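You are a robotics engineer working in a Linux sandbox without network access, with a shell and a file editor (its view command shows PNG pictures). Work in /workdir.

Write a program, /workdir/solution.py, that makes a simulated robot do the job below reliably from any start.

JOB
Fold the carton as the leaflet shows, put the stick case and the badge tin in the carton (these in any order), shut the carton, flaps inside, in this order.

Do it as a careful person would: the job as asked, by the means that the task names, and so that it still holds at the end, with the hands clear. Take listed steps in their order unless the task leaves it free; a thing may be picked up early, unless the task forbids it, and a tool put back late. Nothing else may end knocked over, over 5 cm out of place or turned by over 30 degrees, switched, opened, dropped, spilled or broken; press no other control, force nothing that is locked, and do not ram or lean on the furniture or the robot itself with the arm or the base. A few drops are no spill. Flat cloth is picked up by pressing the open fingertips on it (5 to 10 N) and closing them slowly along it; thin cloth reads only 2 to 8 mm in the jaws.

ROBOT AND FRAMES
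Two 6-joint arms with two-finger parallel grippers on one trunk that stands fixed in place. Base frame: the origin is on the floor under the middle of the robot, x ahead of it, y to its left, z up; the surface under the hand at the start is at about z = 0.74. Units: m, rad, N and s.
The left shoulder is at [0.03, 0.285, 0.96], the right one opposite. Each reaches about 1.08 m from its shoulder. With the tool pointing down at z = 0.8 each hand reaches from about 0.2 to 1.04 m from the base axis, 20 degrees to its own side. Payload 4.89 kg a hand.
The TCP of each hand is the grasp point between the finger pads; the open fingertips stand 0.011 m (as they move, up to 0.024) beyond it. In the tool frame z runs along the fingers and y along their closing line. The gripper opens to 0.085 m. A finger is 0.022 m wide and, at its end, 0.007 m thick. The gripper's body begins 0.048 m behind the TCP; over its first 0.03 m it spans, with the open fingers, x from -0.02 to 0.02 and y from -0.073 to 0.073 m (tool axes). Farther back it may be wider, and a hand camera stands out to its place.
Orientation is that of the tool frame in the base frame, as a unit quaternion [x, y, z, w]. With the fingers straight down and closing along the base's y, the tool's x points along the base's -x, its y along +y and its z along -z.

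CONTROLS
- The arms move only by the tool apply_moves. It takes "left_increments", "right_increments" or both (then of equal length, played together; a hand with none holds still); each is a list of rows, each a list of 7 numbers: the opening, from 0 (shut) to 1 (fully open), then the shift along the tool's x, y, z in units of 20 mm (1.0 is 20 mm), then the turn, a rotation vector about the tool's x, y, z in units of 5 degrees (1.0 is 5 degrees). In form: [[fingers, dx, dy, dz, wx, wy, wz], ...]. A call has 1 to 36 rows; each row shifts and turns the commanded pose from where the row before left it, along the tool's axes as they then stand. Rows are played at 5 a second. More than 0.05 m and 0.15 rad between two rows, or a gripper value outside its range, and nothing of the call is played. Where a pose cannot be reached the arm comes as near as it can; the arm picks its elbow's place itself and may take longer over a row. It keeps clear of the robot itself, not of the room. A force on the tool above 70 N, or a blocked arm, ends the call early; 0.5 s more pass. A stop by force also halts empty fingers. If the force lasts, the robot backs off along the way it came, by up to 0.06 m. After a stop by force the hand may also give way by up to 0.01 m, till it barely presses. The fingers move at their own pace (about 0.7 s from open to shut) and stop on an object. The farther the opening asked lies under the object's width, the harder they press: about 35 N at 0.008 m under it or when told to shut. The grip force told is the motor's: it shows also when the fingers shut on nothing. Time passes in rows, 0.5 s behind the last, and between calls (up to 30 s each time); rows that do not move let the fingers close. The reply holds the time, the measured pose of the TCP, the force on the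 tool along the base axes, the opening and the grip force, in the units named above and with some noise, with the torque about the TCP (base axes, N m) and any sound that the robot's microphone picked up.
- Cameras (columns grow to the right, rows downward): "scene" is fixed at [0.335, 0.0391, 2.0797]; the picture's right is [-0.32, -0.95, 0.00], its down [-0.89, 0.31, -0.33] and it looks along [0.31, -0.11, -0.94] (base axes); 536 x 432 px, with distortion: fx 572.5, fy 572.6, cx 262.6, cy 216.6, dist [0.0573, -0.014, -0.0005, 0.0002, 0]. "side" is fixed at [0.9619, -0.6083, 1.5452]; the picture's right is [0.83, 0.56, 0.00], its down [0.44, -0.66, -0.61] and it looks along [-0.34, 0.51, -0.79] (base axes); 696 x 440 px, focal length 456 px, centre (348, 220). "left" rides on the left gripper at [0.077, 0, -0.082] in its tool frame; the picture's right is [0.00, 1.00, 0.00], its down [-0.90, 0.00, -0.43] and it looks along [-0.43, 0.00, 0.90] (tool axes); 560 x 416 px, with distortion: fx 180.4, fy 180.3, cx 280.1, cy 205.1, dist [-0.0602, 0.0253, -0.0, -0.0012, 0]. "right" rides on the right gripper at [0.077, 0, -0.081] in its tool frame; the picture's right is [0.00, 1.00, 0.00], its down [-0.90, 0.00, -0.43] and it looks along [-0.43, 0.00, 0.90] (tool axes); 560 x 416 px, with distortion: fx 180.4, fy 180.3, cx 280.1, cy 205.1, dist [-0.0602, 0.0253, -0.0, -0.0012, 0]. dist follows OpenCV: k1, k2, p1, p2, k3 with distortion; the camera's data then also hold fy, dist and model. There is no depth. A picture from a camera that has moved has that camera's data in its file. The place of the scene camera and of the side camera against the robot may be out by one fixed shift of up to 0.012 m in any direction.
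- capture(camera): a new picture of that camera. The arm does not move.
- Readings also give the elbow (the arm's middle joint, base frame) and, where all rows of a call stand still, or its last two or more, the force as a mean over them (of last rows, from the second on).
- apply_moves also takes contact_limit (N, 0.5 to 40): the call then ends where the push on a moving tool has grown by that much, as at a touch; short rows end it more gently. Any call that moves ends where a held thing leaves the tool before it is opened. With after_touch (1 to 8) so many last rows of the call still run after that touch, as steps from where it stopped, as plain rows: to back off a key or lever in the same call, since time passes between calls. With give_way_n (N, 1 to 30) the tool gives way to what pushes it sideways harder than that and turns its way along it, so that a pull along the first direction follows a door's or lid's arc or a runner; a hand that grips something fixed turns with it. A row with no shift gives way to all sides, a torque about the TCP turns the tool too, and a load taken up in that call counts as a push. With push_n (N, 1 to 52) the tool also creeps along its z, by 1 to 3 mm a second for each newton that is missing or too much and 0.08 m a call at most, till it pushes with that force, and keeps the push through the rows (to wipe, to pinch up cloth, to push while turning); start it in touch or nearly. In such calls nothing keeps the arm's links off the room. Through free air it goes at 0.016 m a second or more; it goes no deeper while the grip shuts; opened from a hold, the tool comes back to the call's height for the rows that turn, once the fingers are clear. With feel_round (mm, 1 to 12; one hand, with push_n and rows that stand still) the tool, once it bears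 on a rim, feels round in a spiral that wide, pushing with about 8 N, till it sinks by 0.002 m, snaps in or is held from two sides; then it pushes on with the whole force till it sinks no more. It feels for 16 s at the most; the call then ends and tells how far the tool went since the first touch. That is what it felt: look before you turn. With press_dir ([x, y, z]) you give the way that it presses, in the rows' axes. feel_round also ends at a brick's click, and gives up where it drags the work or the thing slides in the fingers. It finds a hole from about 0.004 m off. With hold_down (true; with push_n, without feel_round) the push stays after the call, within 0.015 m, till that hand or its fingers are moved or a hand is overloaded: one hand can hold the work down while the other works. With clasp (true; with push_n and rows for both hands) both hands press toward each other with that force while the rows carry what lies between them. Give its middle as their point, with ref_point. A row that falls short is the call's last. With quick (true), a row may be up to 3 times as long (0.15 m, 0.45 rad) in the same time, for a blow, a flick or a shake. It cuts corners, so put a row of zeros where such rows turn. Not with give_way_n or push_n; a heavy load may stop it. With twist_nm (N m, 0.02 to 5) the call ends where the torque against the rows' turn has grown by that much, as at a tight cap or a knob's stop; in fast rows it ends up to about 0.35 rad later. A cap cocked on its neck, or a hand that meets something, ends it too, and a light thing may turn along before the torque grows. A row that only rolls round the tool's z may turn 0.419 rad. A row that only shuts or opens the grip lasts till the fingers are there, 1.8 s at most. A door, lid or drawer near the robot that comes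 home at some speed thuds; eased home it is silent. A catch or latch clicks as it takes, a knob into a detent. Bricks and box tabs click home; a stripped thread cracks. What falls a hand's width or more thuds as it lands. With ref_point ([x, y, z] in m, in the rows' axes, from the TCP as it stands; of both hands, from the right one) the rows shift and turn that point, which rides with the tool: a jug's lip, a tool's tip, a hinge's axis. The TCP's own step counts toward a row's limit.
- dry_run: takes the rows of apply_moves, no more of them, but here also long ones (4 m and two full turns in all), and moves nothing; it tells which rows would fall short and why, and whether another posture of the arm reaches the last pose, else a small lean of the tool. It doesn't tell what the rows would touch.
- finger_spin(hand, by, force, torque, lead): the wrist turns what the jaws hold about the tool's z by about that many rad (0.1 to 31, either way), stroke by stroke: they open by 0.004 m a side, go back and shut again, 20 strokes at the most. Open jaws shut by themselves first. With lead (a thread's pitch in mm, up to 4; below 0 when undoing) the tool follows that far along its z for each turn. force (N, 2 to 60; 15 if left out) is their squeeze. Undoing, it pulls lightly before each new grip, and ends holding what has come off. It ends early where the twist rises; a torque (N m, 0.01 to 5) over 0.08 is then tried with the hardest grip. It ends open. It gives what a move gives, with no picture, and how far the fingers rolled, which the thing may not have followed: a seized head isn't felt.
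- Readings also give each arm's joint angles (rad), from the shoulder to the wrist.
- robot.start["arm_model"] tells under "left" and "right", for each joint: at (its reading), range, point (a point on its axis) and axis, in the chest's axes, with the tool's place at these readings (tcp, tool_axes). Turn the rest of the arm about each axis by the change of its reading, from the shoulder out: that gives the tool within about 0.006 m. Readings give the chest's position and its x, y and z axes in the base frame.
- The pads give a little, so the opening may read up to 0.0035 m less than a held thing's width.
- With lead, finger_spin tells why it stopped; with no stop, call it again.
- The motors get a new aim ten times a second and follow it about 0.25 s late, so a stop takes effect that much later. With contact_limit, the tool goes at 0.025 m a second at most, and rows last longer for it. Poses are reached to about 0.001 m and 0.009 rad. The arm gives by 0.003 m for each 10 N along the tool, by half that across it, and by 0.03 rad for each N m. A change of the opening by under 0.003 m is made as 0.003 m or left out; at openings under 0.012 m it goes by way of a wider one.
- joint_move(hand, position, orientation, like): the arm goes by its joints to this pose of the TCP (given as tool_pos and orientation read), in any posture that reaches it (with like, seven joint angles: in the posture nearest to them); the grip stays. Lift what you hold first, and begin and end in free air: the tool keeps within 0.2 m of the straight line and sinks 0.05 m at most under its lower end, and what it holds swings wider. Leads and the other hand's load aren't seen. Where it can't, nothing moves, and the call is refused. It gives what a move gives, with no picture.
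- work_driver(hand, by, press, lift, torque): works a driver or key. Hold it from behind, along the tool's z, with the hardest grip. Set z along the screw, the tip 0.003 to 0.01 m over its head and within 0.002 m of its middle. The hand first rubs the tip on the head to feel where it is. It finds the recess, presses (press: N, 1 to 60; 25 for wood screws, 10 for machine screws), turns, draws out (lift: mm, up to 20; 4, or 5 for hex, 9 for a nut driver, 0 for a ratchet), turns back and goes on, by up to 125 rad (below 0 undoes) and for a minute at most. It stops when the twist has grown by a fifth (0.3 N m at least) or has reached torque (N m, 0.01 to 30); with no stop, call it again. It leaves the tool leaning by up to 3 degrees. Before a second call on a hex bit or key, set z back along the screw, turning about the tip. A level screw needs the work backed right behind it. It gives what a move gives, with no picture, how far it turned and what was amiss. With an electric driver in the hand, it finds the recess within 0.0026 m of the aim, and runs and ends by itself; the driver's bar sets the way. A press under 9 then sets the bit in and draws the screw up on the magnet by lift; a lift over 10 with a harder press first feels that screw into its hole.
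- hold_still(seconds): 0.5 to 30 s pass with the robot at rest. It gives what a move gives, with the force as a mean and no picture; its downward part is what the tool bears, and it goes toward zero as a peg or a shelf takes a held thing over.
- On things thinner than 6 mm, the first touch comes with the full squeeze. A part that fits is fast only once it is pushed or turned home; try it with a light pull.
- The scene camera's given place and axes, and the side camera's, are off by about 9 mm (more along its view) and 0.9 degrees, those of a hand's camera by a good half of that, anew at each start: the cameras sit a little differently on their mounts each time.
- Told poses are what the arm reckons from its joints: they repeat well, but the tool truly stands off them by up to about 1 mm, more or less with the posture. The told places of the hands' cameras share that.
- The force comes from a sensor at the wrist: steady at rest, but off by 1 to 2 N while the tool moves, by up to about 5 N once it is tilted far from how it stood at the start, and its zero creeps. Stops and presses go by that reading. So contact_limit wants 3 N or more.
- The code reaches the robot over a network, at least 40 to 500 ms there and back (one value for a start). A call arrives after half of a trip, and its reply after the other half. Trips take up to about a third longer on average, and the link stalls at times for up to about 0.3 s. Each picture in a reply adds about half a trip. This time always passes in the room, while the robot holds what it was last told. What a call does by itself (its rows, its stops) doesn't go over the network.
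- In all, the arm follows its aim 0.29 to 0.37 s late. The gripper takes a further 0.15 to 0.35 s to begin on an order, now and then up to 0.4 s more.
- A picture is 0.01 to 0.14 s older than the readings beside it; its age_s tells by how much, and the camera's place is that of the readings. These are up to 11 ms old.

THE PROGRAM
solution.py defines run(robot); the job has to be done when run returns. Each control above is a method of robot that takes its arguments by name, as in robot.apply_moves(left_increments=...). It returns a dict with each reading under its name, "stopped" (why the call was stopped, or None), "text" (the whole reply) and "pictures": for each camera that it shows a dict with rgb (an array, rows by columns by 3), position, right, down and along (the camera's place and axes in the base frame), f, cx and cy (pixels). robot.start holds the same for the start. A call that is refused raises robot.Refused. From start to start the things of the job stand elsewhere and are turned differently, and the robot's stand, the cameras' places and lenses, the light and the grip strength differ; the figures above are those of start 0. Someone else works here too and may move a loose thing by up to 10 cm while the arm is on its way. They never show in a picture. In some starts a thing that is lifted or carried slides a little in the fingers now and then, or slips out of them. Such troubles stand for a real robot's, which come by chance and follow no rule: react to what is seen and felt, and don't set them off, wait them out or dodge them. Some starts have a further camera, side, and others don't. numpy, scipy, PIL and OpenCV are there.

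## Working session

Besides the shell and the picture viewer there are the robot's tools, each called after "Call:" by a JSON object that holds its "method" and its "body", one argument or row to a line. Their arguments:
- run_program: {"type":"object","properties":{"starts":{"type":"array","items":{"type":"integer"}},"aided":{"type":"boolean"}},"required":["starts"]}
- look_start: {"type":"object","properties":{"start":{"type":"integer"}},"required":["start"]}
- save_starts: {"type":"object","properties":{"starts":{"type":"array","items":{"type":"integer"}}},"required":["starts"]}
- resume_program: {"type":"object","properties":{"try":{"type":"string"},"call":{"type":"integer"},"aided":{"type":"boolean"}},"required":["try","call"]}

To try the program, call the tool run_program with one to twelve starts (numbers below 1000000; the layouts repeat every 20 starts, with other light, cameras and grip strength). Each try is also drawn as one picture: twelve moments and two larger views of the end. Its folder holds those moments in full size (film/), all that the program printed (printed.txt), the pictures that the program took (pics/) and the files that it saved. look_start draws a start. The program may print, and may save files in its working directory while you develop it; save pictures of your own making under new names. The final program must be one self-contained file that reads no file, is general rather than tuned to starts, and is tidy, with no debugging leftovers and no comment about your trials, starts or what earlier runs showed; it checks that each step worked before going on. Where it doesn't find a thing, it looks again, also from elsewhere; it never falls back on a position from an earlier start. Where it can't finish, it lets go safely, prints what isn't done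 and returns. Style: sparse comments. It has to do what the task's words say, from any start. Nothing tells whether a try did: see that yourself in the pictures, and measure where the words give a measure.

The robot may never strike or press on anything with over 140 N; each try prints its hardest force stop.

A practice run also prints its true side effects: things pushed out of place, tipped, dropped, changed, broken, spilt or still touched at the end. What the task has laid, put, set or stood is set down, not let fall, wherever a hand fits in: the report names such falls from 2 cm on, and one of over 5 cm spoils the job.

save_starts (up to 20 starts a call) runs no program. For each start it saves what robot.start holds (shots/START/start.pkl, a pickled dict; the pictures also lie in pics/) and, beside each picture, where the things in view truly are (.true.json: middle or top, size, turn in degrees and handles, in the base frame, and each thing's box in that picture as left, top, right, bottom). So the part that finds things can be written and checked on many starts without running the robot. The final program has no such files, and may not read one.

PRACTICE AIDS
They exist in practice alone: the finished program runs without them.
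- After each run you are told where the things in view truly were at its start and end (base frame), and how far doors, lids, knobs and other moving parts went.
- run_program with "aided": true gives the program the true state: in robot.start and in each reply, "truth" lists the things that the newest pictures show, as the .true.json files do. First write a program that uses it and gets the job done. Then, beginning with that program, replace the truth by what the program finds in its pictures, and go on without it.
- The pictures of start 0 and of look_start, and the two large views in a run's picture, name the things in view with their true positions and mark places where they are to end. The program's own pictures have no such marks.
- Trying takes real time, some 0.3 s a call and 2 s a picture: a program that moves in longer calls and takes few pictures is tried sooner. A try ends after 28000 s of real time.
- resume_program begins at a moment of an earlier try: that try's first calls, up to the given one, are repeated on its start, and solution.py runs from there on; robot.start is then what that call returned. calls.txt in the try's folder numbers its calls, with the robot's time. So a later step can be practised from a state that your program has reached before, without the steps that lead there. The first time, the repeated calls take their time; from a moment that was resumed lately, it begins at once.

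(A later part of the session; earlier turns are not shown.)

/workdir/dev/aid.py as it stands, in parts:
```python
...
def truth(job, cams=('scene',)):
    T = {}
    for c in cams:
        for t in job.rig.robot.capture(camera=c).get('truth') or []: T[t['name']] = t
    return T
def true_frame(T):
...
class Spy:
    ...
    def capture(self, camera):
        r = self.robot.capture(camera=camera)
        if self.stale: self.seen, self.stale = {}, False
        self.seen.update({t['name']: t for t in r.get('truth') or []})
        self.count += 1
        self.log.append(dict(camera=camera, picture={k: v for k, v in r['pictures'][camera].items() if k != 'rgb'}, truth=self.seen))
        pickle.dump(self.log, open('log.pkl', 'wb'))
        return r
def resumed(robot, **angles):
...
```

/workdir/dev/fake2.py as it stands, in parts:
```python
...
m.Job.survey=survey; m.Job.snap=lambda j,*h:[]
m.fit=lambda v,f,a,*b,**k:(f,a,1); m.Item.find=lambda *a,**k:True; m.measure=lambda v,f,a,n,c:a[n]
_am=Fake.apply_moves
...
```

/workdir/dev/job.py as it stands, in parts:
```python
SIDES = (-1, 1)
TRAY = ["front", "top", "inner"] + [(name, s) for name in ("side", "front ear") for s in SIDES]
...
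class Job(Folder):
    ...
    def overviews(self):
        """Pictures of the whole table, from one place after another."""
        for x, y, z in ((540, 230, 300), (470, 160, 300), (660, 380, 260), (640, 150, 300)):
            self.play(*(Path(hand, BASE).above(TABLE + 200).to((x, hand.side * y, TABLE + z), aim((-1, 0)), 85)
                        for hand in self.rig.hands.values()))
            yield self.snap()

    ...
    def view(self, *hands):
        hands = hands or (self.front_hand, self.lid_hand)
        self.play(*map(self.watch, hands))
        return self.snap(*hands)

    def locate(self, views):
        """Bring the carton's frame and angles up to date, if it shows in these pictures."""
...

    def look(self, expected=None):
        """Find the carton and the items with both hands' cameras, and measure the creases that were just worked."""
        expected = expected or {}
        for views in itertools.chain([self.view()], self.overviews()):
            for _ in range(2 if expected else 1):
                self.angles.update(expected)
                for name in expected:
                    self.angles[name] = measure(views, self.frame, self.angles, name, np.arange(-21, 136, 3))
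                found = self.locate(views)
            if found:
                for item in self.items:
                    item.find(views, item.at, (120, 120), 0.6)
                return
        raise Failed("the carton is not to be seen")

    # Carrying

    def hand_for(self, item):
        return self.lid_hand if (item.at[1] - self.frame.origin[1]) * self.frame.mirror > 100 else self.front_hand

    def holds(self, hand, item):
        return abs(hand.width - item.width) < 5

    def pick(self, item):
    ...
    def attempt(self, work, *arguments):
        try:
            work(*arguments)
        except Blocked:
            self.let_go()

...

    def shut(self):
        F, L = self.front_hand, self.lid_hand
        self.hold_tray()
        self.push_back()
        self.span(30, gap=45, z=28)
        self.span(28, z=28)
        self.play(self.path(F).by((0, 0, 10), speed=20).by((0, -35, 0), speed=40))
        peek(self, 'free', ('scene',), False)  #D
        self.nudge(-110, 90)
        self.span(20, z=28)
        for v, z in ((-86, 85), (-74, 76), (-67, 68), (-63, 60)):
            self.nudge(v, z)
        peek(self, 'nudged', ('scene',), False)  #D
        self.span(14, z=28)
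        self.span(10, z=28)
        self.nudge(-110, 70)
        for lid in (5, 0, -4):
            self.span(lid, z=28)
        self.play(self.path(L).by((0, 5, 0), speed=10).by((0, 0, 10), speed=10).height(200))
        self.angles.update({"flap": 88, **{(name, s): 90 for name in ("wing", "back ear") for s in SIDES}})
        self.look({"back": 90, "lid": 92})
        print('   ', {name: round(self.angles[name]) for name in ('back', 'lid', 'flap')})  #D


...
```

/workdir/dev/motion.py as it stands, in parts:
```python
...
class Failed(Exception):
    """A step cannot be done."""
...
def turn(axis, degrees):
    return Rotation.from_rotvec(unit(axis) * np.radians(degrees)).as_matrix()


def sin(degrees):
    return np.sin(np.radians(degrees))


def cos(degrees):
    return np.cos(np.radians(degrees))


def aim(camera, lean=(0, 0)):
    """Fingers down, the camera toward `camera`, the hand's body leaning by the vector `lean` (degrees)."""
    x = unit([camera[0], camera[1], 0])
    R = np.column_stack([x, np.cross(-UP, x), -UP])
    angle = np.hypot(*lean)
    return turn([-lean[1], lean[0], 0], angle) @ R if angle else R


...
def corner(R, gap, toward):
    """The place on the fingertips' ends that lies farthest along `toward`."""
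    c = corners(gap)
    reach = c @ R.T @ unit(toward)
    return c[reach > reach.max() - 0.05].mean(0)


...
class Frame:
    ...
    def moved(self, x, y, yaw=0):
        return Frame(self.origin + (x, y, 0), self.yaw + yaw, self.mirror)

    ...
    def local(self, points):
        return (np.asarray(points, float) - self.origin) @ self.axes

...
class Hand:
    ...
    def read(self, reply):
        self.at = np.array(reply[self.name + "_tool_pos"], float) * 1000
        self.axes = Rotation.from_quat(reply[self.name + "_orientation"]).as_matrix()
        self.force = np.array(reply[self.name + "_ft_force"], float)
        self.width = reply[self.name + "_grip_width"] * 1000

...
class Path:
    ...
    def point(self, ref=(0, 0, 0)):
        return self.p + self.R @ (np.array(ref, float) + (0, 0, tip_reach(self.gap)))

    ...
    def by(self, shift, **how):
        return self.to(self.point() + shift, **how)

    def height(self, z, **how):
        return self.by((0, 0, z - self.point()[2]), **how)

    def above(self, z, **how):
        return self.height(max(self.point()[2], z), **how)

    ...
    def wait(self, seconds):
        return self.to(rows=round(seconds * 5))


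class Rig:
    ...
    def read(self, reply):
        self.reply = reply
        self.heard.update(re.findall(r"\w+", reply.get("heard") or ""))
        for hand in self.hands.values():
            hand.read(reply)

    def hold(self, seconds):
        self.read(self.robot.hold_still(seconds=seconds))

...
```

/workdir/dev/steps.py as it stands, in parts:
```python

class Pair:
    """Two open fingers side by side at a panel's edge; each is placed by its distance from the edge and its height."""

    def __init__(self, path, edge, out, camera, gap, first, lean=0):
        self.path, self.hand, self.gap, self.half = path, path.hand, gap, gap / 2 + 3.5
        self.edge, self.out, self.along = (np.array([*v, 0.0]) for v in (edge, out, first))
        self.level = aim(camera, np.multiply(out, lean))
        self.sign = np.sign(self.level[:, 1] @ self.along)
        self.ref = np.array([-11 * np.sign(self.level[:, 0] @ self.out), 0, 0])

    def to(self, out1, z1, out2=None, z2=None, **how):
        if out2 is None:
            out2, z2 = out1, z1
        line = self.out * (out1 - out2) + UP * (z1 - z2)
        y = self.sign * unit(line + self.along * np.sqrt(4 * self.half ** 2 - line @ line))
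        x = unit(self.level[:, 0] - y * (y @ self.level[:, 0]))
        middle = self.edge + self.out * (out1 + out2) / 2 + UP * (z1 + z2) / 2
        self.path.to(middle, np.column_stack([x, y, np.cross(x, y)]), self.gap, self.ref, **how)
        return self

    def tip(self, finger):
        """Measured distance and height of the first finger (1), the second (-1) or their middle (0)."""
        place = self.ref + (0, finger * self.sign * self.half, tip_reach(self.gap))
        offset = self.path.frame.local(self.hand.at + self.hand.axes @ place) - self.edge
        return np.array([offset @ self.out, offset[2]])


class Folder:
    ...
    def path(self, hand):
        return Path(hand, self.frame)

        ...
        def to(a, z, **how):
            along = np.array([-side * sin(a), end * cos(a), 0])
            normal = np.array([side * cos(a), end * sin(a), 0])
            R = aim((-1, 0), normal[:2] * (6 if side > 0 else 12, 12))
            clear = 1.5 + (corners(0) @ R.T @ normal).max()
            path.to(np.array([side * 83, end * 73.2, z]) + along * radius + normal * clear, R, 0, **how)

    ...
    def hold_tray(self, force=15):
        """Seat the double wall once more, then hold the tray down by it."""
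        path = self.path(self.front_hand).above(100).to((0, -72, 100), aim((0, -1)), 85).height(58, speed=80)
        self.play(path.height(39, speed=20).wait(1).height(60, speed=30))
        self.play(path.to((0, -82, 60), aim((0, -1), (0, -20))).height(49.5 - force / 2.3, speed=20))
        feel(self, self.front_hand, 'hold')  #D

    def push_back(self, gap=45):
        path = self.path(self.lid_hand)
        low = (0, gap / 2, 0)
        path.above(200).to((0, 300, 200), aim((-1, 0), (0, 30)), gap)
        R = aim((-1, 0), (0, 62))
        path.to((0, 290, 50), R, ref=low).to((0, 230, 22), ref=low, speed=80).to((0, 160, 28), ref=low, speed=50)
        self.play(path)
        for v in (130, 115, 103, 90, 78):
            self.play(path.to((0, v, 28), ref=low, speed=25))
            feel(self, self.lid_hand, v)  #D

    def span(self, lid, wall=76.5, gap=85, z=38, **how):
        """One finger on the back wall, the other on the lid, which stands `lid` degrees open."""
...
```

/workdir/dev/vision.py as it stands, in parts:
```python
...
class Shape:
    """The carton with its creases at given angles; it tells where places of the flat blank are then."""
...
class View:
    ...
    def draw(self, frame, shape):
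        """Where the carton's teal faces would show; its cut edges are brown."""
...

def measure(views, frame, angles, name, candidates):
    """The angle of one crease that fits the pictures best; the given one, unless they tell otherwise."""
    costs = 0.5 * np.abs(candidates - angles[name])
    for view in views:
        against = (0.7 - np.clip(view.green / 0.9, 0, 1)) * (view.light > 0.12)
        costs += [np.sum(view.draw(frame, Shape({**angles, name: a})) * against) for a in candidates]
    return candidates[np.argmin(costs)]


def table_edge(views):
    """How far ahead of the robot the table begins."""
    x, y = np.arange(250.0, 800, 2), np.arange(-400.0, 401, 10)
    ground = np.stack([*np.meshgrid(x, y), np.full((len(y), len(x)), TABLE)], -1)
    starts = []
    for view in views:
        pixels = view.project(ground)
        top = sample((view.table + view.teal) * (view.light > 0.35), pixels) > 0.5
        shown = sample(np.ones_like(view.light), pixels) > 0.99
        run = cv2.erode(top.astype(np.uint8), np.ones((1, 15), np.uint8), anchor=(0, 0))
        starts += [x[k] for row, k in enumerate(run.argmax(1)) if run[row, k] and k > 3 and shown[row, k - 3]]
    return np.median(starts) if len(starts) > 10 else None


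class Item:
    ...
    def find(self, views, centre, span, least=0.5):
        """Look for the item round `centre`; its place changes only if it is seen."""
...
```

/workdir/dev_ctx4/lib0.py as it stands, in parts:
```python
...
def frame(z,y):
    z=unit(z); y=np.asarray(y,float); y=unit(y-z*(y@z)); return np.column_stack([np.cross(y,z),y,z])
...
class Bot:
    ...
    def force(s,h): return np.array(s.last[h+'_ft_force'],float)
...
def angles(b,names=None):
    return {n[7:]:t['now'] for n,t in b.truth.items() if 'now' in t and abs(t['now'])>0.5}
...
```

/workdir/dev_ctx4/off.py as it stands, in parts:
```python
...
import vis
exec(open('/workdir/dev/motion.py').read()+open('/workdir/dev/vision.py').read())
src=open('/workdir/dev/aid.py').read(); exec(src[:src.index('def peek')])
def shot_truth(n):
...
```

```bash
cd /workdir && cat runs/051_start0/printed.txt | cut -c1-200; ls runs/051_start0 runs/051_start0/film; tail -30 runs/051_start0/calls.txt
```

```text
== finding the blank and making room for it
[survey q 0.84 edge 514.0] t=4 #2 err [-1.7 -2.2  1.3] at [649. -96.] -7.2  
[stick case seek] score 0.66 err [-13.  17.   4.] 3
[badge tin seek] score 0.69 err [-9. -5.  4.] 
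[look q 0.71] t=10 #4 err [-1.6 -1.7  0.9] at [649. -96.] -7.3  
[look q 0.63] t=21 #6 err [-3.2 -0.9  0.6] at [670. -95.] -1.5  
[calibrated q 0.94] t=37 #12 err [-1.1 -0.7 -0.2] at [670. -95.] -1.5  
== folding the sides up
[look q 0.95] t=58 #13 err [-0.9 -1.3 -0. ] at [670. -95.] -1.5  
[look q 0.95] t=100 #15 err [-0.8 -0.5 -0. ] at [668. -95.] -2.0 sl=87 efl=-13 ebl=-13 
[look q 0.94] t=100 #15 err [-0.8 -0.5 -0. ] at [668. -95.] -2.0  
    {('side', -1): 88}
[look q 0.93] t=116 #16 err [-1.1 -1.2  0. ] at [668. -95.] -2.0  
[look q 0.95] t=157 #18 err [-0.5 -0.1  0. ] at [667. -95.] -1.7 efr=-8 
[look q 0.94] t=157 #18 err [-0.4 -0.1  0. ] at [667. -95.] -1.7  
    {('side', 1): 85}
== folding the ears in
[look q 0.95] t=173 #19 err [-0.6 -0.3  0.1] at [667. -95.] -1.7 sr=85 
[look q 0.96] t=215 #21 err [-1.2 -0.2 -0. ] at [667. -95.] -1.8 sl=83 ebl=81 
[look q 0.96] t=215 #21 err [-1.2 -0.2 -0. ] at [667. -95.] -1.8  
    {('back ear', -1): 81, ('back ear', 1): 75}
[look q 0.94] t=232 #22 err [-1.8  0.5  0.2] at [667. -95.] -1.9 sr=81 ebr=79 
[look q 0.94] t=272 #24 err [-1.3 -0.3 -0.1] at [665. -94.] -1.8 efl=82 efr=80 
[look q 0.94] t=272 #24 err [-1.3 -0.3 -0.1] at [665. -94.] -1.8  
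    {('front ear', -1): 81, ('front ear', 1): 79}
== rolling the front wall over the ears
[look q 0.92] t=288 #25 err [-1.9  0.5  0.1] at [665. -94.] -1.8  
[look q 0.95] t=322 #27 err [-1.2 -0.7 -0.1] at [664. -93.] -1.9 fw=49 
[look q 0.96] t=322 #27 err [-1.3 -0.7 -0.1] at [664. -93.] -1.9  
    {'front': 51}
[look q 0.94] t=337 #28 err [-2.3  1.6  0.2] at [664. -93.] -2.0  
    pinch w 9.5 grip 13 [-4.4 -2.6  6.3]
    HEARD {'heard': 'click, click'}
    press [-8.2  5.3 31.9] {'click'}
[look q 0.90] t=376 #30 err [0.  0.2 0.2] at [666. -94.] -1.9 sl=89 sr=89 efl=90 efr=90 fw=89 top=90 in=89 
[look q 0.91] t=376 #30 err [0.  0.2 0.2] at [666. -94.] -1.9  
    {'front': 90, 'top': 90, 'inner': 90}
== creasing the lid's flap and wings
[look q 0.95] t=393 #31 err [-0.2 -0.7  0.1] at [666. -94.] -1.9  
[look q 0.94] t=424 #33 err [0.1 1.  0.3] at [666. -94.] -1.7 flap=55 
[look q 0.94] t=424 #33 err [0.  1.  0.2] at [666. -94.] -1.7  
    {'flap': 57}
[look q 0.91] t=441 #34 err [-0.4 -0.8  0.1] at [666. -94.] -1.8  
[look q 0.91] t=476 #36 err [ 0.2  2.  -0.1] at [664. -95.] -1.8 wl=96 
[look q 0.91] t=476 #36 err [ 0.1  2.  -0.1] at [664. -95.] -1.8  
    {('wing', -1): 93}
[look q 0.94] t=492 #37 err [-1.  -0.7 -0.2] at [664. -95.] -1.8  
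[look q 0.91] t=527 #39 err [0.  2.3 0.1] at [663. -95.] -1.6 wr=94 
[look q 0.94] t=527 #39 err [0.  2.  0.1] at [663. -95.] -1.6  
    {('wing', 1): 92}
== folding the back wall up
[badge tin close] score 0.84 err [2. 0. 4.] 
    grip w 50.5 34 N
[look q 0.94] t=555 #42 err [0.  2.2 0.1] at [663. -95.] -1.6  
[look q 0.89] t=570 #43 err [ 0.  -2.8  0.4] at [663. -95.] -1.6  
[look q 0.90] t=610 #45 err [0.  2.3 0.1] at [663. -84.] -1.6 top=81 in=98 bw=36 flap=52 wl=90 
[look q 0.92] t=610 #45 err [0.  2.4 0.1] at [663. -84.] -1.6  
    {'back': 36}
== putting the stick case in
[stick case close] score 0.84 err [ 0. -1.  4.] 0
[stick case close] score 0.77 err [ 0. -2.  4.] -1
[stick case close] score 0.83 err [ 0. -2.  4.] 0
    grip w 39.9 35 N
[look q 0.91] t=660 #51 err [ 0.1  1.9 -0.2] at [663. -83.] -1.3 ebl=84 
[stick case loaded] score 0.83 err [-1.6 -3.7  1. ] 0
== putting the badge tin in
[badge tin close] score 0.85 err [-0.8  0.7  4. ] 
    grip w 50.9 35 N
[look q 0.91] t=692 #55 err [-0.1  2.  -0.3] at [663. -83.] -1.3  
[badge tin loaded] score 0.50 err [1.9 3.1 1. ] 
== shutting the carton
[free] t=722 ebl=90 ebr=90 top=86 in=93 bw=90 lid=51 | at [ 662.3 -103. ] -1.9 tilt 0
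[nudged] t=732 lid=61 flap=124 | at [ 662.3 -105.3] -1.9 tilt 0
[look q 0.57] t=751 #59 err [-0.2  2.1 -0.4] at [ 662. -109.] -1.8 ebl=86 lid=48 flap=54 
[look q 0.62] t=751 #59 err [ 0.1  1.8 -0.2] at [ 662. -109.] -1.8  
    {'back': 19, 'lid': 88, 'flap': 88}
runs/051_start0:
calls.txt
film
film.png
log.pkl
pics
printed.txt
solution.py

runs/051_start0/film:
00_0s.png
01_30s.png
02_57s.png
03_100s.png
04_129s.png
05_181s.png
06_239s.png
07_301s.png
08_374s.png
09_526s.png
10_651s.png
11_752s.png
303 699.4 s apply_moves
304 701.9 s apply_moves
305 707.5 s apply_moves
306 709.5 s apply_moves
307 710.9 s apply_moves
308 712.5 s apply_moves
309 713.9 s apply_moves
310 715.4 s apply_moves
311 717.0 s apply_moves
312 720.1 s apply_moves
313 722.5 s apply_moves
314 722.7 s capture
315 725.0 s apply_moves
316 726.6 s apply_moves
317 728.4 s apply_moves
318 729.9 s apply_moves
319 731.3 s apply_moves
320 732.5 s apply_moves
321 732.7 s capture
322 734.2 s apply_moves
323 735.5 s apply_moves
324 738.3 s apply_moves
325 739.7 s apply_moves
326 741.1 s apply_moves
327 742.4 s apply_moves
328 746.0 s apply_moves
329 749.9 s apply_moves
330 751.1 s hold_still
331 751.3 s capture
332 751.7 s capture
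```

View /workdir/runs/052_start0/film.png

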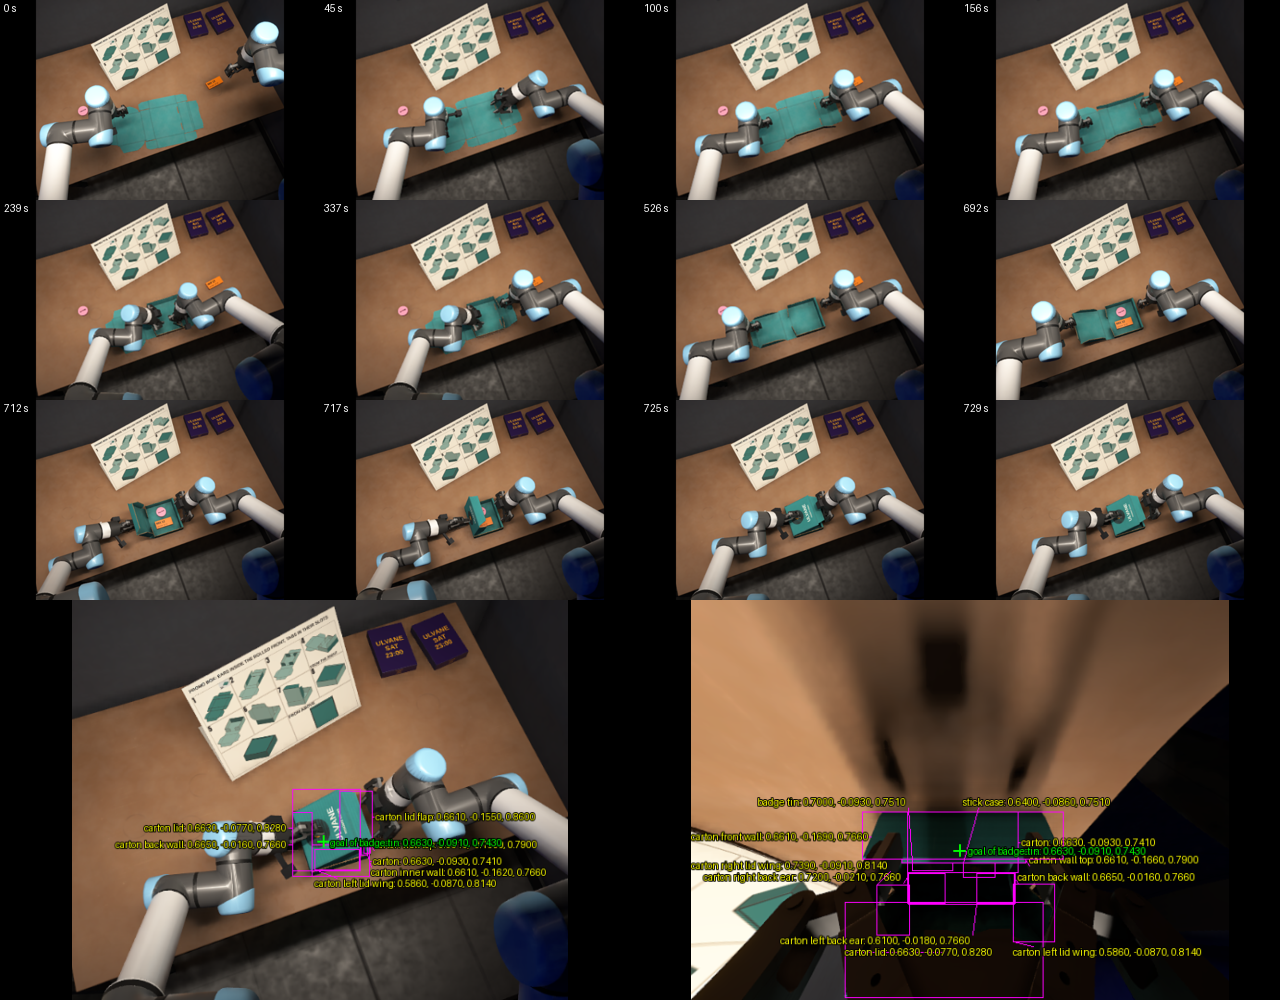

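```bash
cd /workdir && ls pics | head -30; ls runs/052_start0/pics; cat runs/040_start3/printed.txt | cut -c1-200; cat dev/show.py dev/vis.py; cat runs/048_start17/printed.txt | tail -30 | cut -c1-200
```

```text
a.png
leaf.png
scenes0.png
scenes1.png
t.png
347_left.json
347_left.png
348_right.json
348_right.png
349_scene.json
349_scene.png
350_left.json
350_left.png
351_right.json
351_right.png
353_scene.json
353_scene.png
355_scene.json
355_scene.png
357_scene.json
357_scene.png
359_scene.json
359_scene.png
361_scene.json
361_scene.png
363_scene.json
363_scene.png
365_scene.json
365_scene.png
367_scene.json
367_scene.png
369_scene.json
369_scene.png
371_scene.json
371_scene.png
373_scene.json
373_scene.png
375_scene.json
375_scene.png
377_scene.json
377_scene.png
[start] t=351 sl=89 sr=89 ebl=85 ebr=85 fw=89 top=88 in=92 bw=40 flap=54 wl=90 wr=91 | at [680.4  -7.6] 1.8 tilt 0
[under] t=359 ebl=86 ebr=86 bw=52 | at [680.6  -7.6] 1.8 tilt 0
    130 l F [0.5 0.1 1.7] err [-0.9  0.1 -0.9] w 44.9 other 13
[] t=361 ebl=88 ebr=88 bw=68 | at [680.6  -7.6] 1.8 tilt 0
    115 l F [0.9 0.9 2.5] err [ 0.1  0.4 -0.5] w 44.9 other 13
[] t=363 bw=78 lid=2 | at [680.6  -7.6] 1.8 tilt 0
    103 l F [0.4 1.1 2.2] err [0.2 0.4 0. ] w 44.9 other 13
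[] t=364 ebl=89 ebr=89 bw=87 | at [680.6  -7.6] 1.8 tilt 0
    90 l F [-0.2  5.3  4.2] err [-0.1  2.2  1. ] w 45.2 other 13
[] t=366 bw=91 lid=14 | at [680.6  -7.6] 1.8 tilt 0
    78 l F [-1.   4.6  5.6] err [0.2 1.9 1.5] w 46.0 other 13
[] t=367 lid=37 | at [680.6  -7.6] 1.8 tilt 0
    30 l F [0.  3.9 5.9] err [-0.   1.3  1.4] w 46.4 other 13
[] t=369 lid=51 | at [680.6  -7.6] 1.8 tilt 0
    28 l F [-0.8  6.2  3.1] err [0.3 2.1 0.7] w 83.9 other 13
[] t=372 lid=58 | at [680.8  -7.6] 1.7 tilt 0
[free] t=375 lid=54 | at [681.3 -21.6] 1.8 tilt 0
    -110 r F [0.  0.1 0.5] err [-0.1  0.5  0. ] w 50.3 other 3
    20 l F [ 0.1 -0.4  3.2] err [0.1 0.4 0.7] w 85.0 other 0
[] t=378 lid=62 | at [681.3 -24.6] 1.8 tilt 0
    -86 r F [ 0.2 -4.  -1.2] err [-0.3 -0.8 -0.9] w 50.3 other 10
[] t=380 bw=89 lid=61 flap=77 | at [681.3 -24.6] 1.8 tilt 0
    -74 r F [ 0.6 -3.3 -1.2] err [-0.4 -0.7 -1.1] w 50.3 other 9
[] t=382 bw=86 lid=64 flap=95 | at [681.4 -24.6] 1.8 tilt 0
    -67 r F [-0.4 -2.8 -0.3] err [-0.3 -0.4 -0.5] w 50.3 other 6
[] t=383 lid=67 flap=106 | at [681.3 -24.6] 1.8 tilt 0
    -63 r F [-0.7 -2.4  1.5] err [-0.2  0.1  0.2] w 50.3 other 3
[] t=384 lid=70 flap=115 | at [681.3 -24.6] 1.8 tilt 0
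    14 l F [-0.9  1.4  7.2] err [0.3 0.5 2.6] w 86.6 other -1
[] t=386 bw=87 flap=123 | at [681.3 -24.6] 1.8 tilt 0
    10 l F [-1.8  1.6  9.4] err [0.6 0.3 3.4] w 86.6 other -2
[] t=387 lid=74 flap=128 | at [681.6 -24.6] 1.8 tilt 0
    -110 r F [0.  0.2 0.7] err [-0.5  0.3 -0.3] w 50.3 other 4
    5 l F [ 0.4 -0.   2.8] err [0.5 0.5 0.3] w 85.0 other 1
[] t=392 bw=90 lid=81 flap=96 | at [681.6 -28. ] 2.0 tilt 0
    0 l F [0.4 0.8 2.5] err [ 0.3 -0.4  0.3] w 85.0 other 0
[] t=393 lid=88 flap=92 | at [681.6 -29.6] 1.8 tilt 0
    -4 l F [-0.3  0.7  3.7] err [ 0.7 -0.   1. ] w 85.4 other 1
[] t=394 lid=92 flap=88 | at [681.6 -29.6] 1.8 tilt 0
[released] t=408  | at [681.6 -27.4] 1.8 tilt 0
[end] t=429  | at [681.6 -27.4] 1.8 tilt 0
import sys; sys.path.insert(0,'/workdir/dev'); from vis import *
run,cam=sys.argv[1:3]
f=sorted(glob.glob(f'/workdir/runs/{run}*/pics/*{cam}.png')); print(len(f))
ks=eval(sys.argv[3]) if len(sys.argv)>3 else range(len(f))
x0,y0,x1,y1=eval(sys.argv[4]) if len(sys.argv)>4 else (0,0,9999,9999)
ims=[cv2.imread(f[k])[y0:y1,x0:x1] for k in ks]
cols=int(sys.argv[5]) if len(sys.argv)>5 else 4
sheet(ims,'/workdir/pics/t.png',cols=cols,scale=min(3,1500/cols/ims[0].shape[1]))
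import numpy as np, cv2, json, glob
def load(path):
    d=json.load(open(path.replace('.png','.json'))); d['rgb']=cv2.imread(path)[:,:,::-1].copy(); return d
def project(pic,P):
    d=np.asarray(P,float)-np.array(pic['position'])
    z=d@np.array(pic['along']); x=d@np.array(pic['right'])/z; y=d@np.array(pic['down'])/z
    k1,k2,p1,p2,k3=pic.get('dist',[0]*5); r=x*x+y*y; s=1+k1*r+k2*r*r+k3*r**3
    u=x*s+2*p1*x*y+p2*(r+2*x*x); v=y*s+p1*(r+2*y*y)+2*p2*x*y
    return np.stack([pic['f']*u+pic['cx'],pic.get('fy',pic['f'])*v+pic['cy']],-1)
def rectify(pic,c,C,ur,vr,res,z=0.0025):
    U,V=np.meshgrid(np.arange(ur[0],ur[1],res),np.arange(vr[1],vr[0],-res))
    P=c+np.stack([U,V,U*0+z],-1)@C.T
    m=project(pic,P).astype(np.float32)
    return cv2.remap(pic['rgb'],m[...,0],m[...,1],cv2.INTER_CUBIC)
def sheet(ims,out,cols=2,scale=1):
    ims=[cv2.imread(i) if isinstance(i,str) else i for i in ims]
    ims=[cv2.resize(i,None,fx=scale,fy=scale,interpolation=cv2.INTER_CUBIC if scale>1 else cv2.INTER_AREA) for i in ims]
    h=max(i.shape[0] for i in ims); w=max(i.shape[1] for i in ims); rows=(len(ims)+cols-1)//cols
    S=np.zeros((rows*h,cols*w,3),np.uint8)
    for k,i in enumerate(ims): S[k//cols*h:k//cols*h+i.shape[0],k%cols*w:k%cols*w+i.shape[1]]=i
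    cv2.imwrite(out,S)
[look q 0.76] t=229 #21 err [-1.7  0.6 -0.1] at [527. -19.] -0.8  
[look q 1.16] t=265 #22 err [-1.5  1.   0.2] at [527. -19.] -1.1 efl=80 efr=80 
== fold_front
[look q 0.87] t=297 #23 err [-4.8  3.   0.2] at [528. -19.] -1.0 sr=81 fw=50 top=3 
    pinch w 9.3 grip 13 [-6.5  0.4  0.7]
    HEARD {'heard': 'click, click'}
    press [-9.   4.5 32.8] {'click'}
[look q 0.96] t=335 #25 err [ 0.5  0.6 -0. ] at [529. -19.] -1.3 sl=90 efl=90 efr=90 fw=89 top=91 in=88 
== fold_lid
[look q 0.96] t=415 #27 err [ 0.9  0.9 -0.2] at [527. -20.] -1.3 flap=55 wl=96 
    CLEAR 6 at row 17/24
[look q 0.96] t=459 #29 err [ 0.3  0.9 -0. ] at [527. -21.] -1.0 wr=93 
== fold_back
[badge tin close] score 0.83 err [1. 1. 4.] 
    grip w 51.2 20 N
[look q 0.96] t=489 #32 err [ 0.7  1.  -0. ] at [527. -21.] -1.0  
[look q 0.96] t=537 #34 err [1.  2.5 0.3] at [526. -21.] -0.8 sr=89 top=80 in=98 bw=39 wl=89 
== load
[stick case close] score 0.75 err [1.3 0.8 4. ] -1
    grip w 40.3 21 N
[look q 0.98] t=564 #37 err [0.9 2.7 0.3] at [526. -21.] -0.8  
[stick case loaded] score 0.78 err [1.  4.8 1. ] -1
[badge tin close] score 0.81 err [-0.3  1.   4. ] 
    grip w 51.2 21 N
[look q 0.94] t=589 #40 err [0.9 2.1 0.4] at [526. -21.] -0.8  
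[badge tin loaded] score 0.65 err [4.2 5.9 1. ] 
== shut
[free] t=617 ebl=90 ebr=90 bw=90 lid=59 | at [526.  -25.7] -0.8 tilt 0
[nudged] t=627 bw=86 lid=78 flap=100 | at [526.  -22.7] -0.8 tilt 0
[look q 0.84] t=646 #44 err [-0.5  1.1  0.2] at [526. -25.] -1.0 lid=95 flap=85 
```

```bash
cd /workdir && cat > dev/y7.py <<'EOF'
def trace(j):
    F,L=j.front_hand,j.lid_hand
    _p=j.play
    def play(*a,**k):
        r=_p(*a,**k); T=truth(j); t=true_frame(T) if 'carton' in T else None
        print(sys._getframe(1).f_code.co_name, 'F',F.force@j.frame.axes,'L',L.force@j.frame.axes, t and j.frame.local(t.origin)[:2], 'tilt',T.get('carton',{}).get('tilt'),[T.get('carton '+n,{}).get('now') for n in('back wall','lid','lid flap')]); return r
    j.play=play
def run(robot):
    j=self=resumed(robot); j.has_side=False; F,L=j.front_hand,j.lid_hand
    j.locked=True
    j.frame=j.frame.moved(0,2*j.frame.mirror)
    j.hold_tray(); j.push_back(); trace(j); j.span(30,gap=45,z=28); j.span(28,z=28)
    j.rig.hold(6)
    j.span(45,z=28,wall=78)
    j.span(58,z=28,wall=79)
    j.play(j.path(L).by((0,12,0),speed=15))
    j.play(j.path(L).by((0,50,10),speed=60))
    j.play(j.path(F).by((0,-6,12),speed=20).by((0,-50,10),speed=60))
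    j.view(); j.rig.hold(5); j.play(j.path(F).wait(0.4))
EOF
./mk y7.py
```

```text
(no output)
```

Call:
{"method": "resume_program", "body": {
  "try": "051_start0",
  "call": 300,
  "aided": true
}}

```text
start 0: the program ran to its end; ended at 754 s after 36 calls; force stops 0; side effects: none; picture: runs/053_start0/film.png
truly, at the start (base frame, m): carton middle [0.649, -0.096, 0.741], turned -7.0 degrees; stick case middle [0.76, -0.41, 0.748], turned -81.0 degrees; carton inside top [0.65, -0.094, 0.743], turned -7.0 degrees; badge tin middle [0.843, 0.298, 0.748], turned 98.0 degrees; carton lid flap middle [0.686, 0.189, 0.741], turned to 0.0 degrees (shut 90.0, open 0.0); carton lid middle [0.674, 0.099, 0.741], turned to 0.0 degrees (shut 90.0, open 0.0); carton left lid wing middle [0.58, 0.114, 0.741], turned to 0.0 degrees (shut 90.0, open 0.0); carton right lid wing middle [0.769, 0.09, 0.741], turned to 0.0 degrees (shut 90.0, open 0.0); carton back wall middle [0.662, 0.004, 0.741], turned to -0.0 degrees (shut 90.0, open 0.0); carton left back ear middle [0.557, 0.017, 0.741], turned to 0.0 degrees (shut 90.0, open 0.0); carton right back ear middle [0.767, -0.01, 0.741], turned to 0.0 degrees (shut 90.0, open 0.0); carton left side middle [0.545, -0.083, 0.741], turned to -0.0 degrees (shut 90.0, open 0.0); carton right side middle [0.754, -0.109, 0.741], turned to -0.0 degrees (shut 90.0, open 0.0); carton inner wall middle [0.63, -0.25, 0.741], turned to 0.0 degrees (shut 90.0, open 0.0); carton wall top middle [0.633, -0.223, 0.741], turned to -0.0 degrees (shut 90.0, open 0.0); carton right front ear middle [0.741, -0.211, 0.741], turned to -0.0 degrees (shut 90.0, open 0.0)
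truly, at the end (base frame, m): carton middle [0.663, -0.084, 0.741], turned -1.0 degrees; stick case middle [0.641, -0.078, 0.751], turned -91.0 degrees; carton inside top [0.663, -0.082, 0.743], turned -1.0 degrees; badge tin middle [0.701, -0.084, 0.751], turned 97.0 degrees; carton wall top middle [0.662, -0.157, 0.79], turned to 85.8 degrees (shut 90.0, open 0.0); carton front wall middle [0.661, -0.16, 0.766], turned to 89.4 degrees (shut 90.0, open 0.0); carton inner wall middle [0.662, -0.153, 0.766], turned to 93.3 degrees (shut 90.0, open 0.0); carton lid middle [0.667, 0.037, 0.848], turned to 32.0 degrees (shut 90.0, open 0.0); carton lid flap middle [0.667, 0.036, 0.933], turned to 51.7 degrees (shut 90.0, open 0.0); carton left side middle [0.582, -0.081, 0.766], turned to 89.0 degrees (shut 90.0, open 0.0); carton left lid wing middle [0.589, 0.021, 0.854], turned to 89.6 degrees (shut 90.0, open 0.0); carton right side middle [0.745, -0.086, 0.766], turned to 89.0 degrees (shut 90.0, open 0.0); carton right lid wing middle [0.742, 0.017, 0.854], turned to 93.8 degrees (shut 90.0, open 0.0); carton back wall middle [0.666, 0.009, 0.76], turned to 48.4 degrees (shut 90.0, open 0.0); carton left back ear middle [0.61, -0.007, 0.766], turned to 86.0 degrees (shut 90.0, open 0.0); carton right back ear middle [0.72, -0.01, 0.766], turned to 86.0 degrees (shut 90.0, open 0.0)
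truly, parts that move: carton lid flap turns from 90 (shut) to 0 (open) degrees: 0 at the start, 0 to 51.8 on the way, 51.7 at the end; carton lid turns from 90 (shut) to 0 (open) degrees: 0 at the start, -1.3 to 58.8 on the way, 32 at the end; carton left lid wing turns from 90 (shut) to 0 (open) degrees: 0 at the start, 0 to 89.6 on the way, 89.6 at the end; carton right lid wing turns from 90 (shut) to 0 (open) degrees: 0 at the start, 0 to 93.8 on the way, 93.8 at the end; carton back wall turns from 90 (shut) to 0 (open) degrees: -0 at the start, -0 to 90.6 on the way, 48.4 at the end; carton left back ear turns from 90 (shut) to 0 (open) degrees: 0 at the start, 0 to 90.2 on the way, 86 at the end; carton right back ear turns from 90 (shut) to 0 (open) degrees: 0 at the start, 0 to 90.1 on the way, 86 at the end; carton left side turns from 90 (shut) to 0 (open) degrees: -0 at the start, -0 to 89 on the way, 89 at the end
[resumed] t=692 sl=89 sr=89 efl=90 efr=90 ebl=84 fw=90 top=81 in=98 lid=-1 flap=52 wl=90 wr=94 | at [662.7 -83.1] -1.3 tilt 0
span F [-0.9 -0.5 11.1] L [0.2 7.1 5.8] [ 0.4 -2.5] tilt 0 [90.6, 48.0, 51.8]
span F [-1.3 -0.8 11.2] L [0.4 4.6 2. ] [ 0.4 -2.5] tilt 0 [90.5, 57.6, 51.8]
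span F [-0.9 -0.9 11.6] L [-0.3  3.   2.2] [ 0.4 -2.5] tilt 0 [87.9, 46.9, 51.8]
span F [-1.1 -1.5 11.6] L [0.3 4.  2.5] [ 0.5 -2.4] tilt 0 [81.0, 43.4, None]
run F [-1.1 -1.  11.5] L [0.4 3.7 1.8] [ 0.5 -2.6] tilt 0 [76.0, 43.2, None]
run F [-0.8 -1.5 11.3] L [1.1 3.3 1.8] [ 0.5 -2.6] tilt 0 [55.1, 34.4, None]
run F [-0.4 -0.3 -1.3] L [1.2 3.6 2.2] [ 0.4 -2.5] tilt 0 [55.2, 34.4, 51.7]
view F [-0.2 -0.4 -0.6] L [ 0.1 -0.1  0.5] [ 0.6 -2.5] tilt 0 [48.4, 32.0, 51.7]
run F [-0.4 -0.3 -0.6] L [ 0.1 -0.2  0.3] [ 0.6 -2.5] tilt 0 [48.4, 32.0, 51.7]
```

```bash
cd /workdir && cp -r dev dev_ctx5 && python3 - <<'EOF'
s=open('dev/steps.py').read()
i=s.index('    def push_back(self')
s=s[:i]+'''    def span(self, path, slope, gap, wall=78, z=28):
        """One finger behind the back wall, the other on the lid, which slopes by so many degrees."""
        lean = slope + np.degrees(np.arcsin((1.5 - 1.5 * sin(slope) + (LID_HINGE[2] - z) * cos(slope)) / gap))
        start, first = path.gap, np.degrees(np.arccos(-path.R[2, 2]))
        begin = path.point((0, start / 2, 0))
        n = int(max(abs(gap - start) / 4, abs(lean - first) / 2)) + 1
        for k in np.arange(1, n + 1) / n:
            g = start + (gap - start) * k
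            path.to(begin + ((0, wall, z) - begin) * k, aim((-1, 0), (0, first + (lean - first) * k)), g, (0, g / 2, 0), speed=40)
        return path

    def bend_lid(self):
        """Push the back wall up and the lid over, till the wings are in the tray and keep the wall standing."""
        self.hold_tray()
        path, low = self.path(self.lid_hand), (0, 22.5, 0)
        path.above(200).to((0, 300, 200), aim((-1, 0), (0, 30)), 45).to((0, 290, 50), aim((-1, 0), (0, 62)), ref=low)
        for v, z, speed in ((230, 22, 80), (160, 28, 50), (78, 28, 25)):
            path.to((0, v, z), ref=low, speed=speed)
        self.play(path)
        self.play(self.span(path, 30, 45, 77))
        self.play(self.span(path, 28, 85, 77))
        self.play(self.path(self.front_hand).by((0, 0, 10), speed=20).by((0, -70, 0), speed=60))
        self.play(self.span(path, 9, 85, 77))
        self.rig.hold(8)
        self.play(self.span(path, 40, 85, 82).by((0, 60, 20), speed=60).height(200))

    def tuck(self):
        """Shut the lid by its flap, which is bent on the way so that it goes in behind the front wall."""
        lid, flap = self.path(self.lid_hand), self.path(self.front_hand)
        R = aim((0, -1), (0, -20))
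        tip = corner(R, 50, (0, 1, 0))

        def on_flap(slope, bend, r):
            return LID_HINGE + turn((1, 0, 0), -slope) @ ((0, -143, 0) + turn((1, 0, 0), bend) @ (0, -r, 1.5))

        lid.above(150).to((0, 200, 150), aim((-1, 0), (0, 30)), 85).to((0, 130, 28), aim((-1, 0), (0, 64)), ref=(0, 42.5, 0))
        flap.above(200).to((0, -60, 200), R, 50, tip).to(on_flap(58, 52, 28), ref=tip, speed=80)
        self.play(self.span(lid, 53, 85), flap)
        for slope, bend, r in ((46, 52, 28), (36, 54, 28), (28, 57, 28), (24, 66, 28), (22, 80, 28), (20, 95, 28), (19, 106, 28), (15, 106, 26)):
            self.play(self.span(lid, slope + 2, min(72 + 0.3 * slope, 85)), flap.to(on_flap(slope, bend, r), ref=tip, speed=30))
        self.play(self.span(lid, 9, 75), flap.by((0, -3, 0), speed=5))
        self.play(flap.by((0, -50, 10), speed=40))
        self.play(self.span(lid, -4, 72))
        self.rig.hold(5)
        self.play(lid.by((0, 4, 0), speed=10).by((0, 6, 12), speed=15).height(200))
'''
s=s.replace('\n\nclass Pair:','\n\nLID_HINGE = np.array([0, 76.5, 49.6])\n\n\nclass Pair:',1)
open('dev/steps.py','w').write(s)

s=open('dev/vision.py').read()
i=s.index('def measure('); k=s.index('def table_edge')
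s=s[:i]+'''def likeliest(views, frame, angles, guesses):
    """The guess at some creases' angles that fits the pictures best; the nearest, unless they tell otherwise."""
    shapes = [Shape({**angles, **guess}) for guess in guesses]
    costs = np.array([0.5 * sum(abs(a - angles.get(name, 0)) for name, a in guess.items()) for guess in guesses])
    for view in views:
        against = (0.7 - np.clip(view.green / 0.9, 0, 1)) * (view.light > 0.12)
        costs += [np.sum(view.draw(frame, shape) * against) for shape in shapes]
    return guesses[np.argmin(costs)]


'''+s[k:]
open('dev/vision.py','w').write(s)

s=open('dev/job.py').read()
i=s.index('    def look(self'); k=s.index('    # Carrying')
s=s[:i]+'''    def look(self, *guesses):
        """Find the carton and the items with both hands' cameras, and measure the creases that the guesses name."""
        for views in itertools.chain([self.view()], self.overviews()):
            for _ in range(2 if guesses else 1):
                guess = likeliest(views, self.frame, self.angles, guesses or [{}])
                self.angles.update(guess)
                for name in guess:
                    self.angles.update(likeliest(views, self.frame, self.angles, [{name: a} for a in range(-21, 136, 3)]))
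                found = self.locate(views)
            if found:
                for item in self.items:
                    item.find(views, item.at, (120, 120), 0.6)
                return
        raise Failed("the carton is not to be seen")

'''+s[k:]
i=s.index('    def shut(self'); k=s.index('def run(robot)')
s=s[:i]+'''    def shut(self):
        self.angles.update({("back ear", s): 88 for s in SIDES})
        states = [(40, 0, 54), (50, 32, 54), (87, 46, 54), (90, 93, 88)]
        for _ in range(7):
            self.attempt(self.tuck if self.angles["back"] > 76 else self.bend_lid)
            self.look(*({"back": back, "lid": lid, "flap": flap} for back, lid, flap in states))
            print('   ', {name: round(self.angles[name]) for name in ('back', 'lid', 'flap')})  #D
            if min(self.angles["back"], self.angles["lid"]) > 82:
                return
        raise Failed("the lid does not stay down")


'''+s[k:]
open('dev/job.py','w').write(s)
s=open('dev/aid.py').read()
s+='''def trace(j, names=('back wall','lid','lid flap')):
    F,L=j.front_hand,j.lid_hand
    _p=j.play
    def play(*a,**k):
        r=_p(*a,**k); T={t['name']:t for t in j.rig.robot.robot.capture(camera='scene').get('truth') or []}; t=true_frame(T) if 'carton' in T else None
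        j.rig.robot.log.append(dict(camera='scene'))
        print(' ', sys._getframe(1).f_code.co_name, 'F',F.force@j.frame.axes,'L',L.force@j.frame.axes, t and j.frame.local(t.origin)[:2], T.get('carton',{}).get('tilt') or '',[T.get('carton '+n,{}).get('now') for n in names]); return r
    j.play=play
'''
open('dev/aid.py','w').write(s)
s=open('dev/fake2.py').read().replace('m.measure=lambda v,f,a,n,c:a[n]','m.likeliest=lambda v,f,a,g:({} if len(g)>9 else g[0] if len(g)<4 else g[2 if a["back"]<70 else 3])')
open('dev/fake2.py','w').write(s)
EOF
cat > dev/y7.py <<'EOF'
def run(robot):
    j=self=resumed(robot); j.locked=True; j.cheat=False
    j.frame=j.frame.moved(0,2*j.frame.mirror); j.angles.update({n:90 for n in TRAY}); j.angles['lid']=0
    trace(j); j.shut()
EOF
./mk none.py && python3 dev/fake2.py 0 4 17; ./mk y7.py
```

```text
##### 0 edge 508.0
calls 217 t 605
##### 4 edge 558.0
calls 226 t 635
##### 17 edge 364.0
calls 225 t 629
```

Call:
{"method": "resume_program", "body": {
  "try": "051_start0",
  "call": 300,
  "aided": true
}}

```text
start 0: the program crashed; ended at 1068 s after 166 calls; force stops 0; side effects: none; picture: runs/054_start0/film.png
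truly, at the start (base frame, m): carton middle [0.649, -0.096, 0.741], turned -7.0 degrees; stick case middle [0.76, -0.41, 0.748], turned -81.0 degrees; carton inside top [0.65, -0.094, 0.743], turned -7.0 degrees; badge tin middle [0.843, 0.298, 0.748], turned 98.0 degrees; carton lid flap middle [0.686, 0.189, 0.741], turned to 0.0 degrees (shut 90.0, open 0.0); carton lid middle [0.674, 0.099, 0.741], turned to 0.0 degrees (shut 90.0, open 0.0); carton left lid wing middle [0.58, 0.114, 0.741], turned to 0.0 degrees (shut 90.0, open 0.0); carton right lid wing middle [0.769, 0.09, 0.741], turned to 0.0 degrees (shut 90.0, open 0.0); carton back wall middle [0.662, 0.004, 0.741], turned to -0.0 degrees (shut 90.0, open 0.0); carton left back ear middle [0.557, 0.017, 0.741], turned to 0.0 degrees (shut 90.0, open 0.0); carton right back ear middle [0.767, -0.01, 0.741], turned to 0.0 degrees (shut 90.0, open 0.0); carton left side middle [0.545, -0.083, 0.741], turned to -0.0 degrees (shut 90.0, open 0.0); carton right side middle [0.754, -0.109, 0.741], turned to -0.0 degrees (shut 90.0, open 0.0); carton inner wall middle [0.63, -0.25, 0.741], turned to 0.0 degrees (shut 90.0, open 0.0); carton wall top middle [0.633, -0.223, 0.741], turned to -0.0 degrees (shut 90.0, open 0.0); carton right front ear middle [0.741, -0.211, 0.741], turned to -0.0 degrees (shut 90.0, open 0.0)
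truly, at the end (base frame, m): carton middle [0.662, -0.13, 0.741], turned -2.0 degrees; stick case middle [0.639, -0.12, 0.751], turned -92.0 degrees; carton inside top [0.662, -0.129, 0.743], turned -2.0 degrees; badge tin middle [0.7, -0.126, 0.751], turned 96.0 degrees; carton wall top middle [0.659, -0.204, 0.79], turned to 87.0 degrees (shut 90.0, open 0.0); carton front wall middle [0.659, -0.207, 0.766], turned to 89.4 degrees (shut 90.0, open 0.0); carton inner wall middle [0.66, -0.2, 0.766], turned to 92.1 degrees (shut 90.0, open 0.0); carton left front ear middle [0.607, -0.202, 0.766], turned to 89.6 degrees (shut 90.0, open 0.0); carton left side middle [0.58, -0.128, 0.766], turned to 89.1 degrees (shut 90.0, open 0.0); carton right side middle [0.744, -0.133, 0.766], turned to 89.0 degrees (shut 90.0, open 0.0); carton lid flap middle [0.664, -0.062, 0.932], turned to 43.7 degrees (shut 90.0, open 0.0); carton lid middle [0.665, -0.035, 0.85], turned to 47.8 degrees (shut 90.0, open 0.0); carton left lid wing middle [0.588, -0.051, 0.85], turned to 89.5 degrees (shut 90.0, open 0.0); carton right lid wing middle [0.741, -0.056, 0.85], turned to 93.5 degrees (shut 90.0, open 0.0); carton left back ear middle [0.61, -0.054, 0.766], turned to 86.3 degrees (shut 90.0, open 0.0); carton right back ear middle [0.72, -0.058, 0.766], turned to 86.3 degrees (shut 90.0, open 0.0)
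truly, parts that move: carton lid flap turns from 90 (shut) to 0 (open) degrees: 0 at the start, 0 to 52.4 on the way, 43.7 at the end; carton lid turns from 90 (shut) to 0 (open) degrees: 0 at the start, -1.3 to 80.1 on the way, 47.8 at the end; carton left lid wing turns from 90 (shut) to 0 (open) degrees: 0 at the start, 0 to 89.6 on the way, 89.5 at the end; carton right lid wing turns from 90 (shut) to 0 (open) degrees: 0 at the start, 0 to 93.8 on the way, 93.5 at the end; carton back wall turns from 90 (shut) to 0 (open) degrees: -0 at the start, -0 to 90.6 on the way, 51.2 at the end; carton left back ear turns from 90 (shut) to 0 (open) degrees: 0 at the start, 0 to 90.2 on the way, 86.3 at the end; carton right back ear turns from 90 (shut) to 0 (open) degrees: 0 at the start, 0 to 90.1 on the way, 86.3 at the end; carton left side turns from 90 (shut) to 0 (open) degrees: -0 at the start, -0 to 89.1 on the way, 89.1 at the end
0 #13 err [0.1 2.6 0.1] at [ 662. -124.] -2.2 flap=48 
[look q 0.77] t=960 #13 err [ 0.   2.8 -0. ] at [ 662. -124.] -2.2  
    {'back': 73, 'lid': 25, 'flap': 74}
  hold_tray F [-0.2  1.1 -0.3] L [-0.1 -0.3  0.4] [-0.  -2.9]  [51.0, 47.8, None]
  hold_tray F [-2.5  0.7 12. ] L [ 0.2 -0.4  0.6] [-0.  -2.9]  [51.0, 47.8, None]
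  bend_lid F [-1.2  0.3 11.8] L [0.6 4.6 2.3] [ 0.2 -3. ]  [85.3, 56.6, 47.5]
  bend_lid F [-1.  -0.  11.5] L [-0.6  4.4  2.9] [ 0.2 -3. ]  [87.8, 62.6, 48.4]
  bend_lid F [-0.8 -0.6 11.1] L [-0.2  4.3  3.8] [ 0.2 -3. ]  [87.6, 63.0, 48.3]
  bend_lid F [-0.   0.4 -1.2] L [0.7 2.8 1.5] [ 0.  -5.1]  [87.3, 64.5, 43.6]
  bend_lid F [ 0.2  0.1 -1.3] L [0.7 1.3 1.5] [ 0.3 -6.3]  [90.5, 79.8, 43.7]
  bend_lid F [-0.5 -0.5 -1.3] L [0.5 2.8 0.7] [ 0.3 -6.4]  [51.2, 47.7, 43.8]
  view F [-0.3  0.6 -0.2] L [ 0.  -0.7  0.2] [ 0.1 -6.5]  [None, 47.7, 43.8]
[look q 0.69] t=1014 #15 err [-0.5  1.6  0.6] at [ 662. -128.] -2.2 flap=44 
[look q 0.74] t=1014 #15 err [-0.5  1.9  0.6] at [ 662. -128.] -2.2  
    {'back': 72, 'lid': 26, 'flap': 72}
  hold_tray F [ 0.5  0.6 -0.9] L [ 0.  -0.6  0.5] [ 0.7 -1.8]  [50.8, 47.7, None]
  hold_tray F [-1.  -0.7  9.6] L [ 0.  -0.6  0.6] [ 0.7 -1.8]  [50.8, 47.7, None]
  bend_lid F [-0.5 -0.8  9.3] L [1.  5.6 3.2] [ 0.6 -1.6]  [86.1, 57.1, 43.8]
  bend_lid F [-0.7 -0.4  8.7] L [1.8 3.7 3.1] [ 0.6 -1.8]  [89.6, 60.6, 44.6]
  bend_lid F [-0.1 -2.3  8.1] L [-1.   4.4  3.5] [ 0.6 -1.6]  [87.9, 63.4, 46.8]
  bend_lid F [-0.2  0.1 -1.1] L [-0.1  2.7  1.3] [ 0.7 -3.3]  [87.6, 65.3, 43.3]
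  bend_lid F [-0.3  0.3 -1. ] L [0.4 1.4 1.4] [ 0.5 -4.6]  [90.5, 80.0, 43.4]
  bend_lid F [-0.4 -0.5 -1.2] L [0.2 2.5 1.4] [ 0.3 -4.4]  [51.2, 47.8, 43.7]
SHORT left at [638. 164. 951.] [ 1.  -2.4  1.1] [ 0.  -0.7  0.4] play
  view F [ 0.7 -0.1 -0.3] L [ 0.  -0.7  0.4] [ 0.2 -4.4]  [None, 47.8, 43.7]
[look q 0.73] t=1067 #17 err [0.1 1.7 0.4] at [ 662. -130.] -1.9  
[look q 0.60] t=1067 #17 err [-0.   1.   1.1] at [ 662. -130.] -1.9  
    {'back': 70, 'lid': 29, 'flap': 77}
Traceback (most recent call last):
  File "solution.py", line 1404, in run
    trace(j); j.shut()
              ~~~~~~^^
  File "solution.py", line 1237, in shut
    raise Failed("the lid does not stay down")
<run_path>.Failed: the lid does not stay down
```

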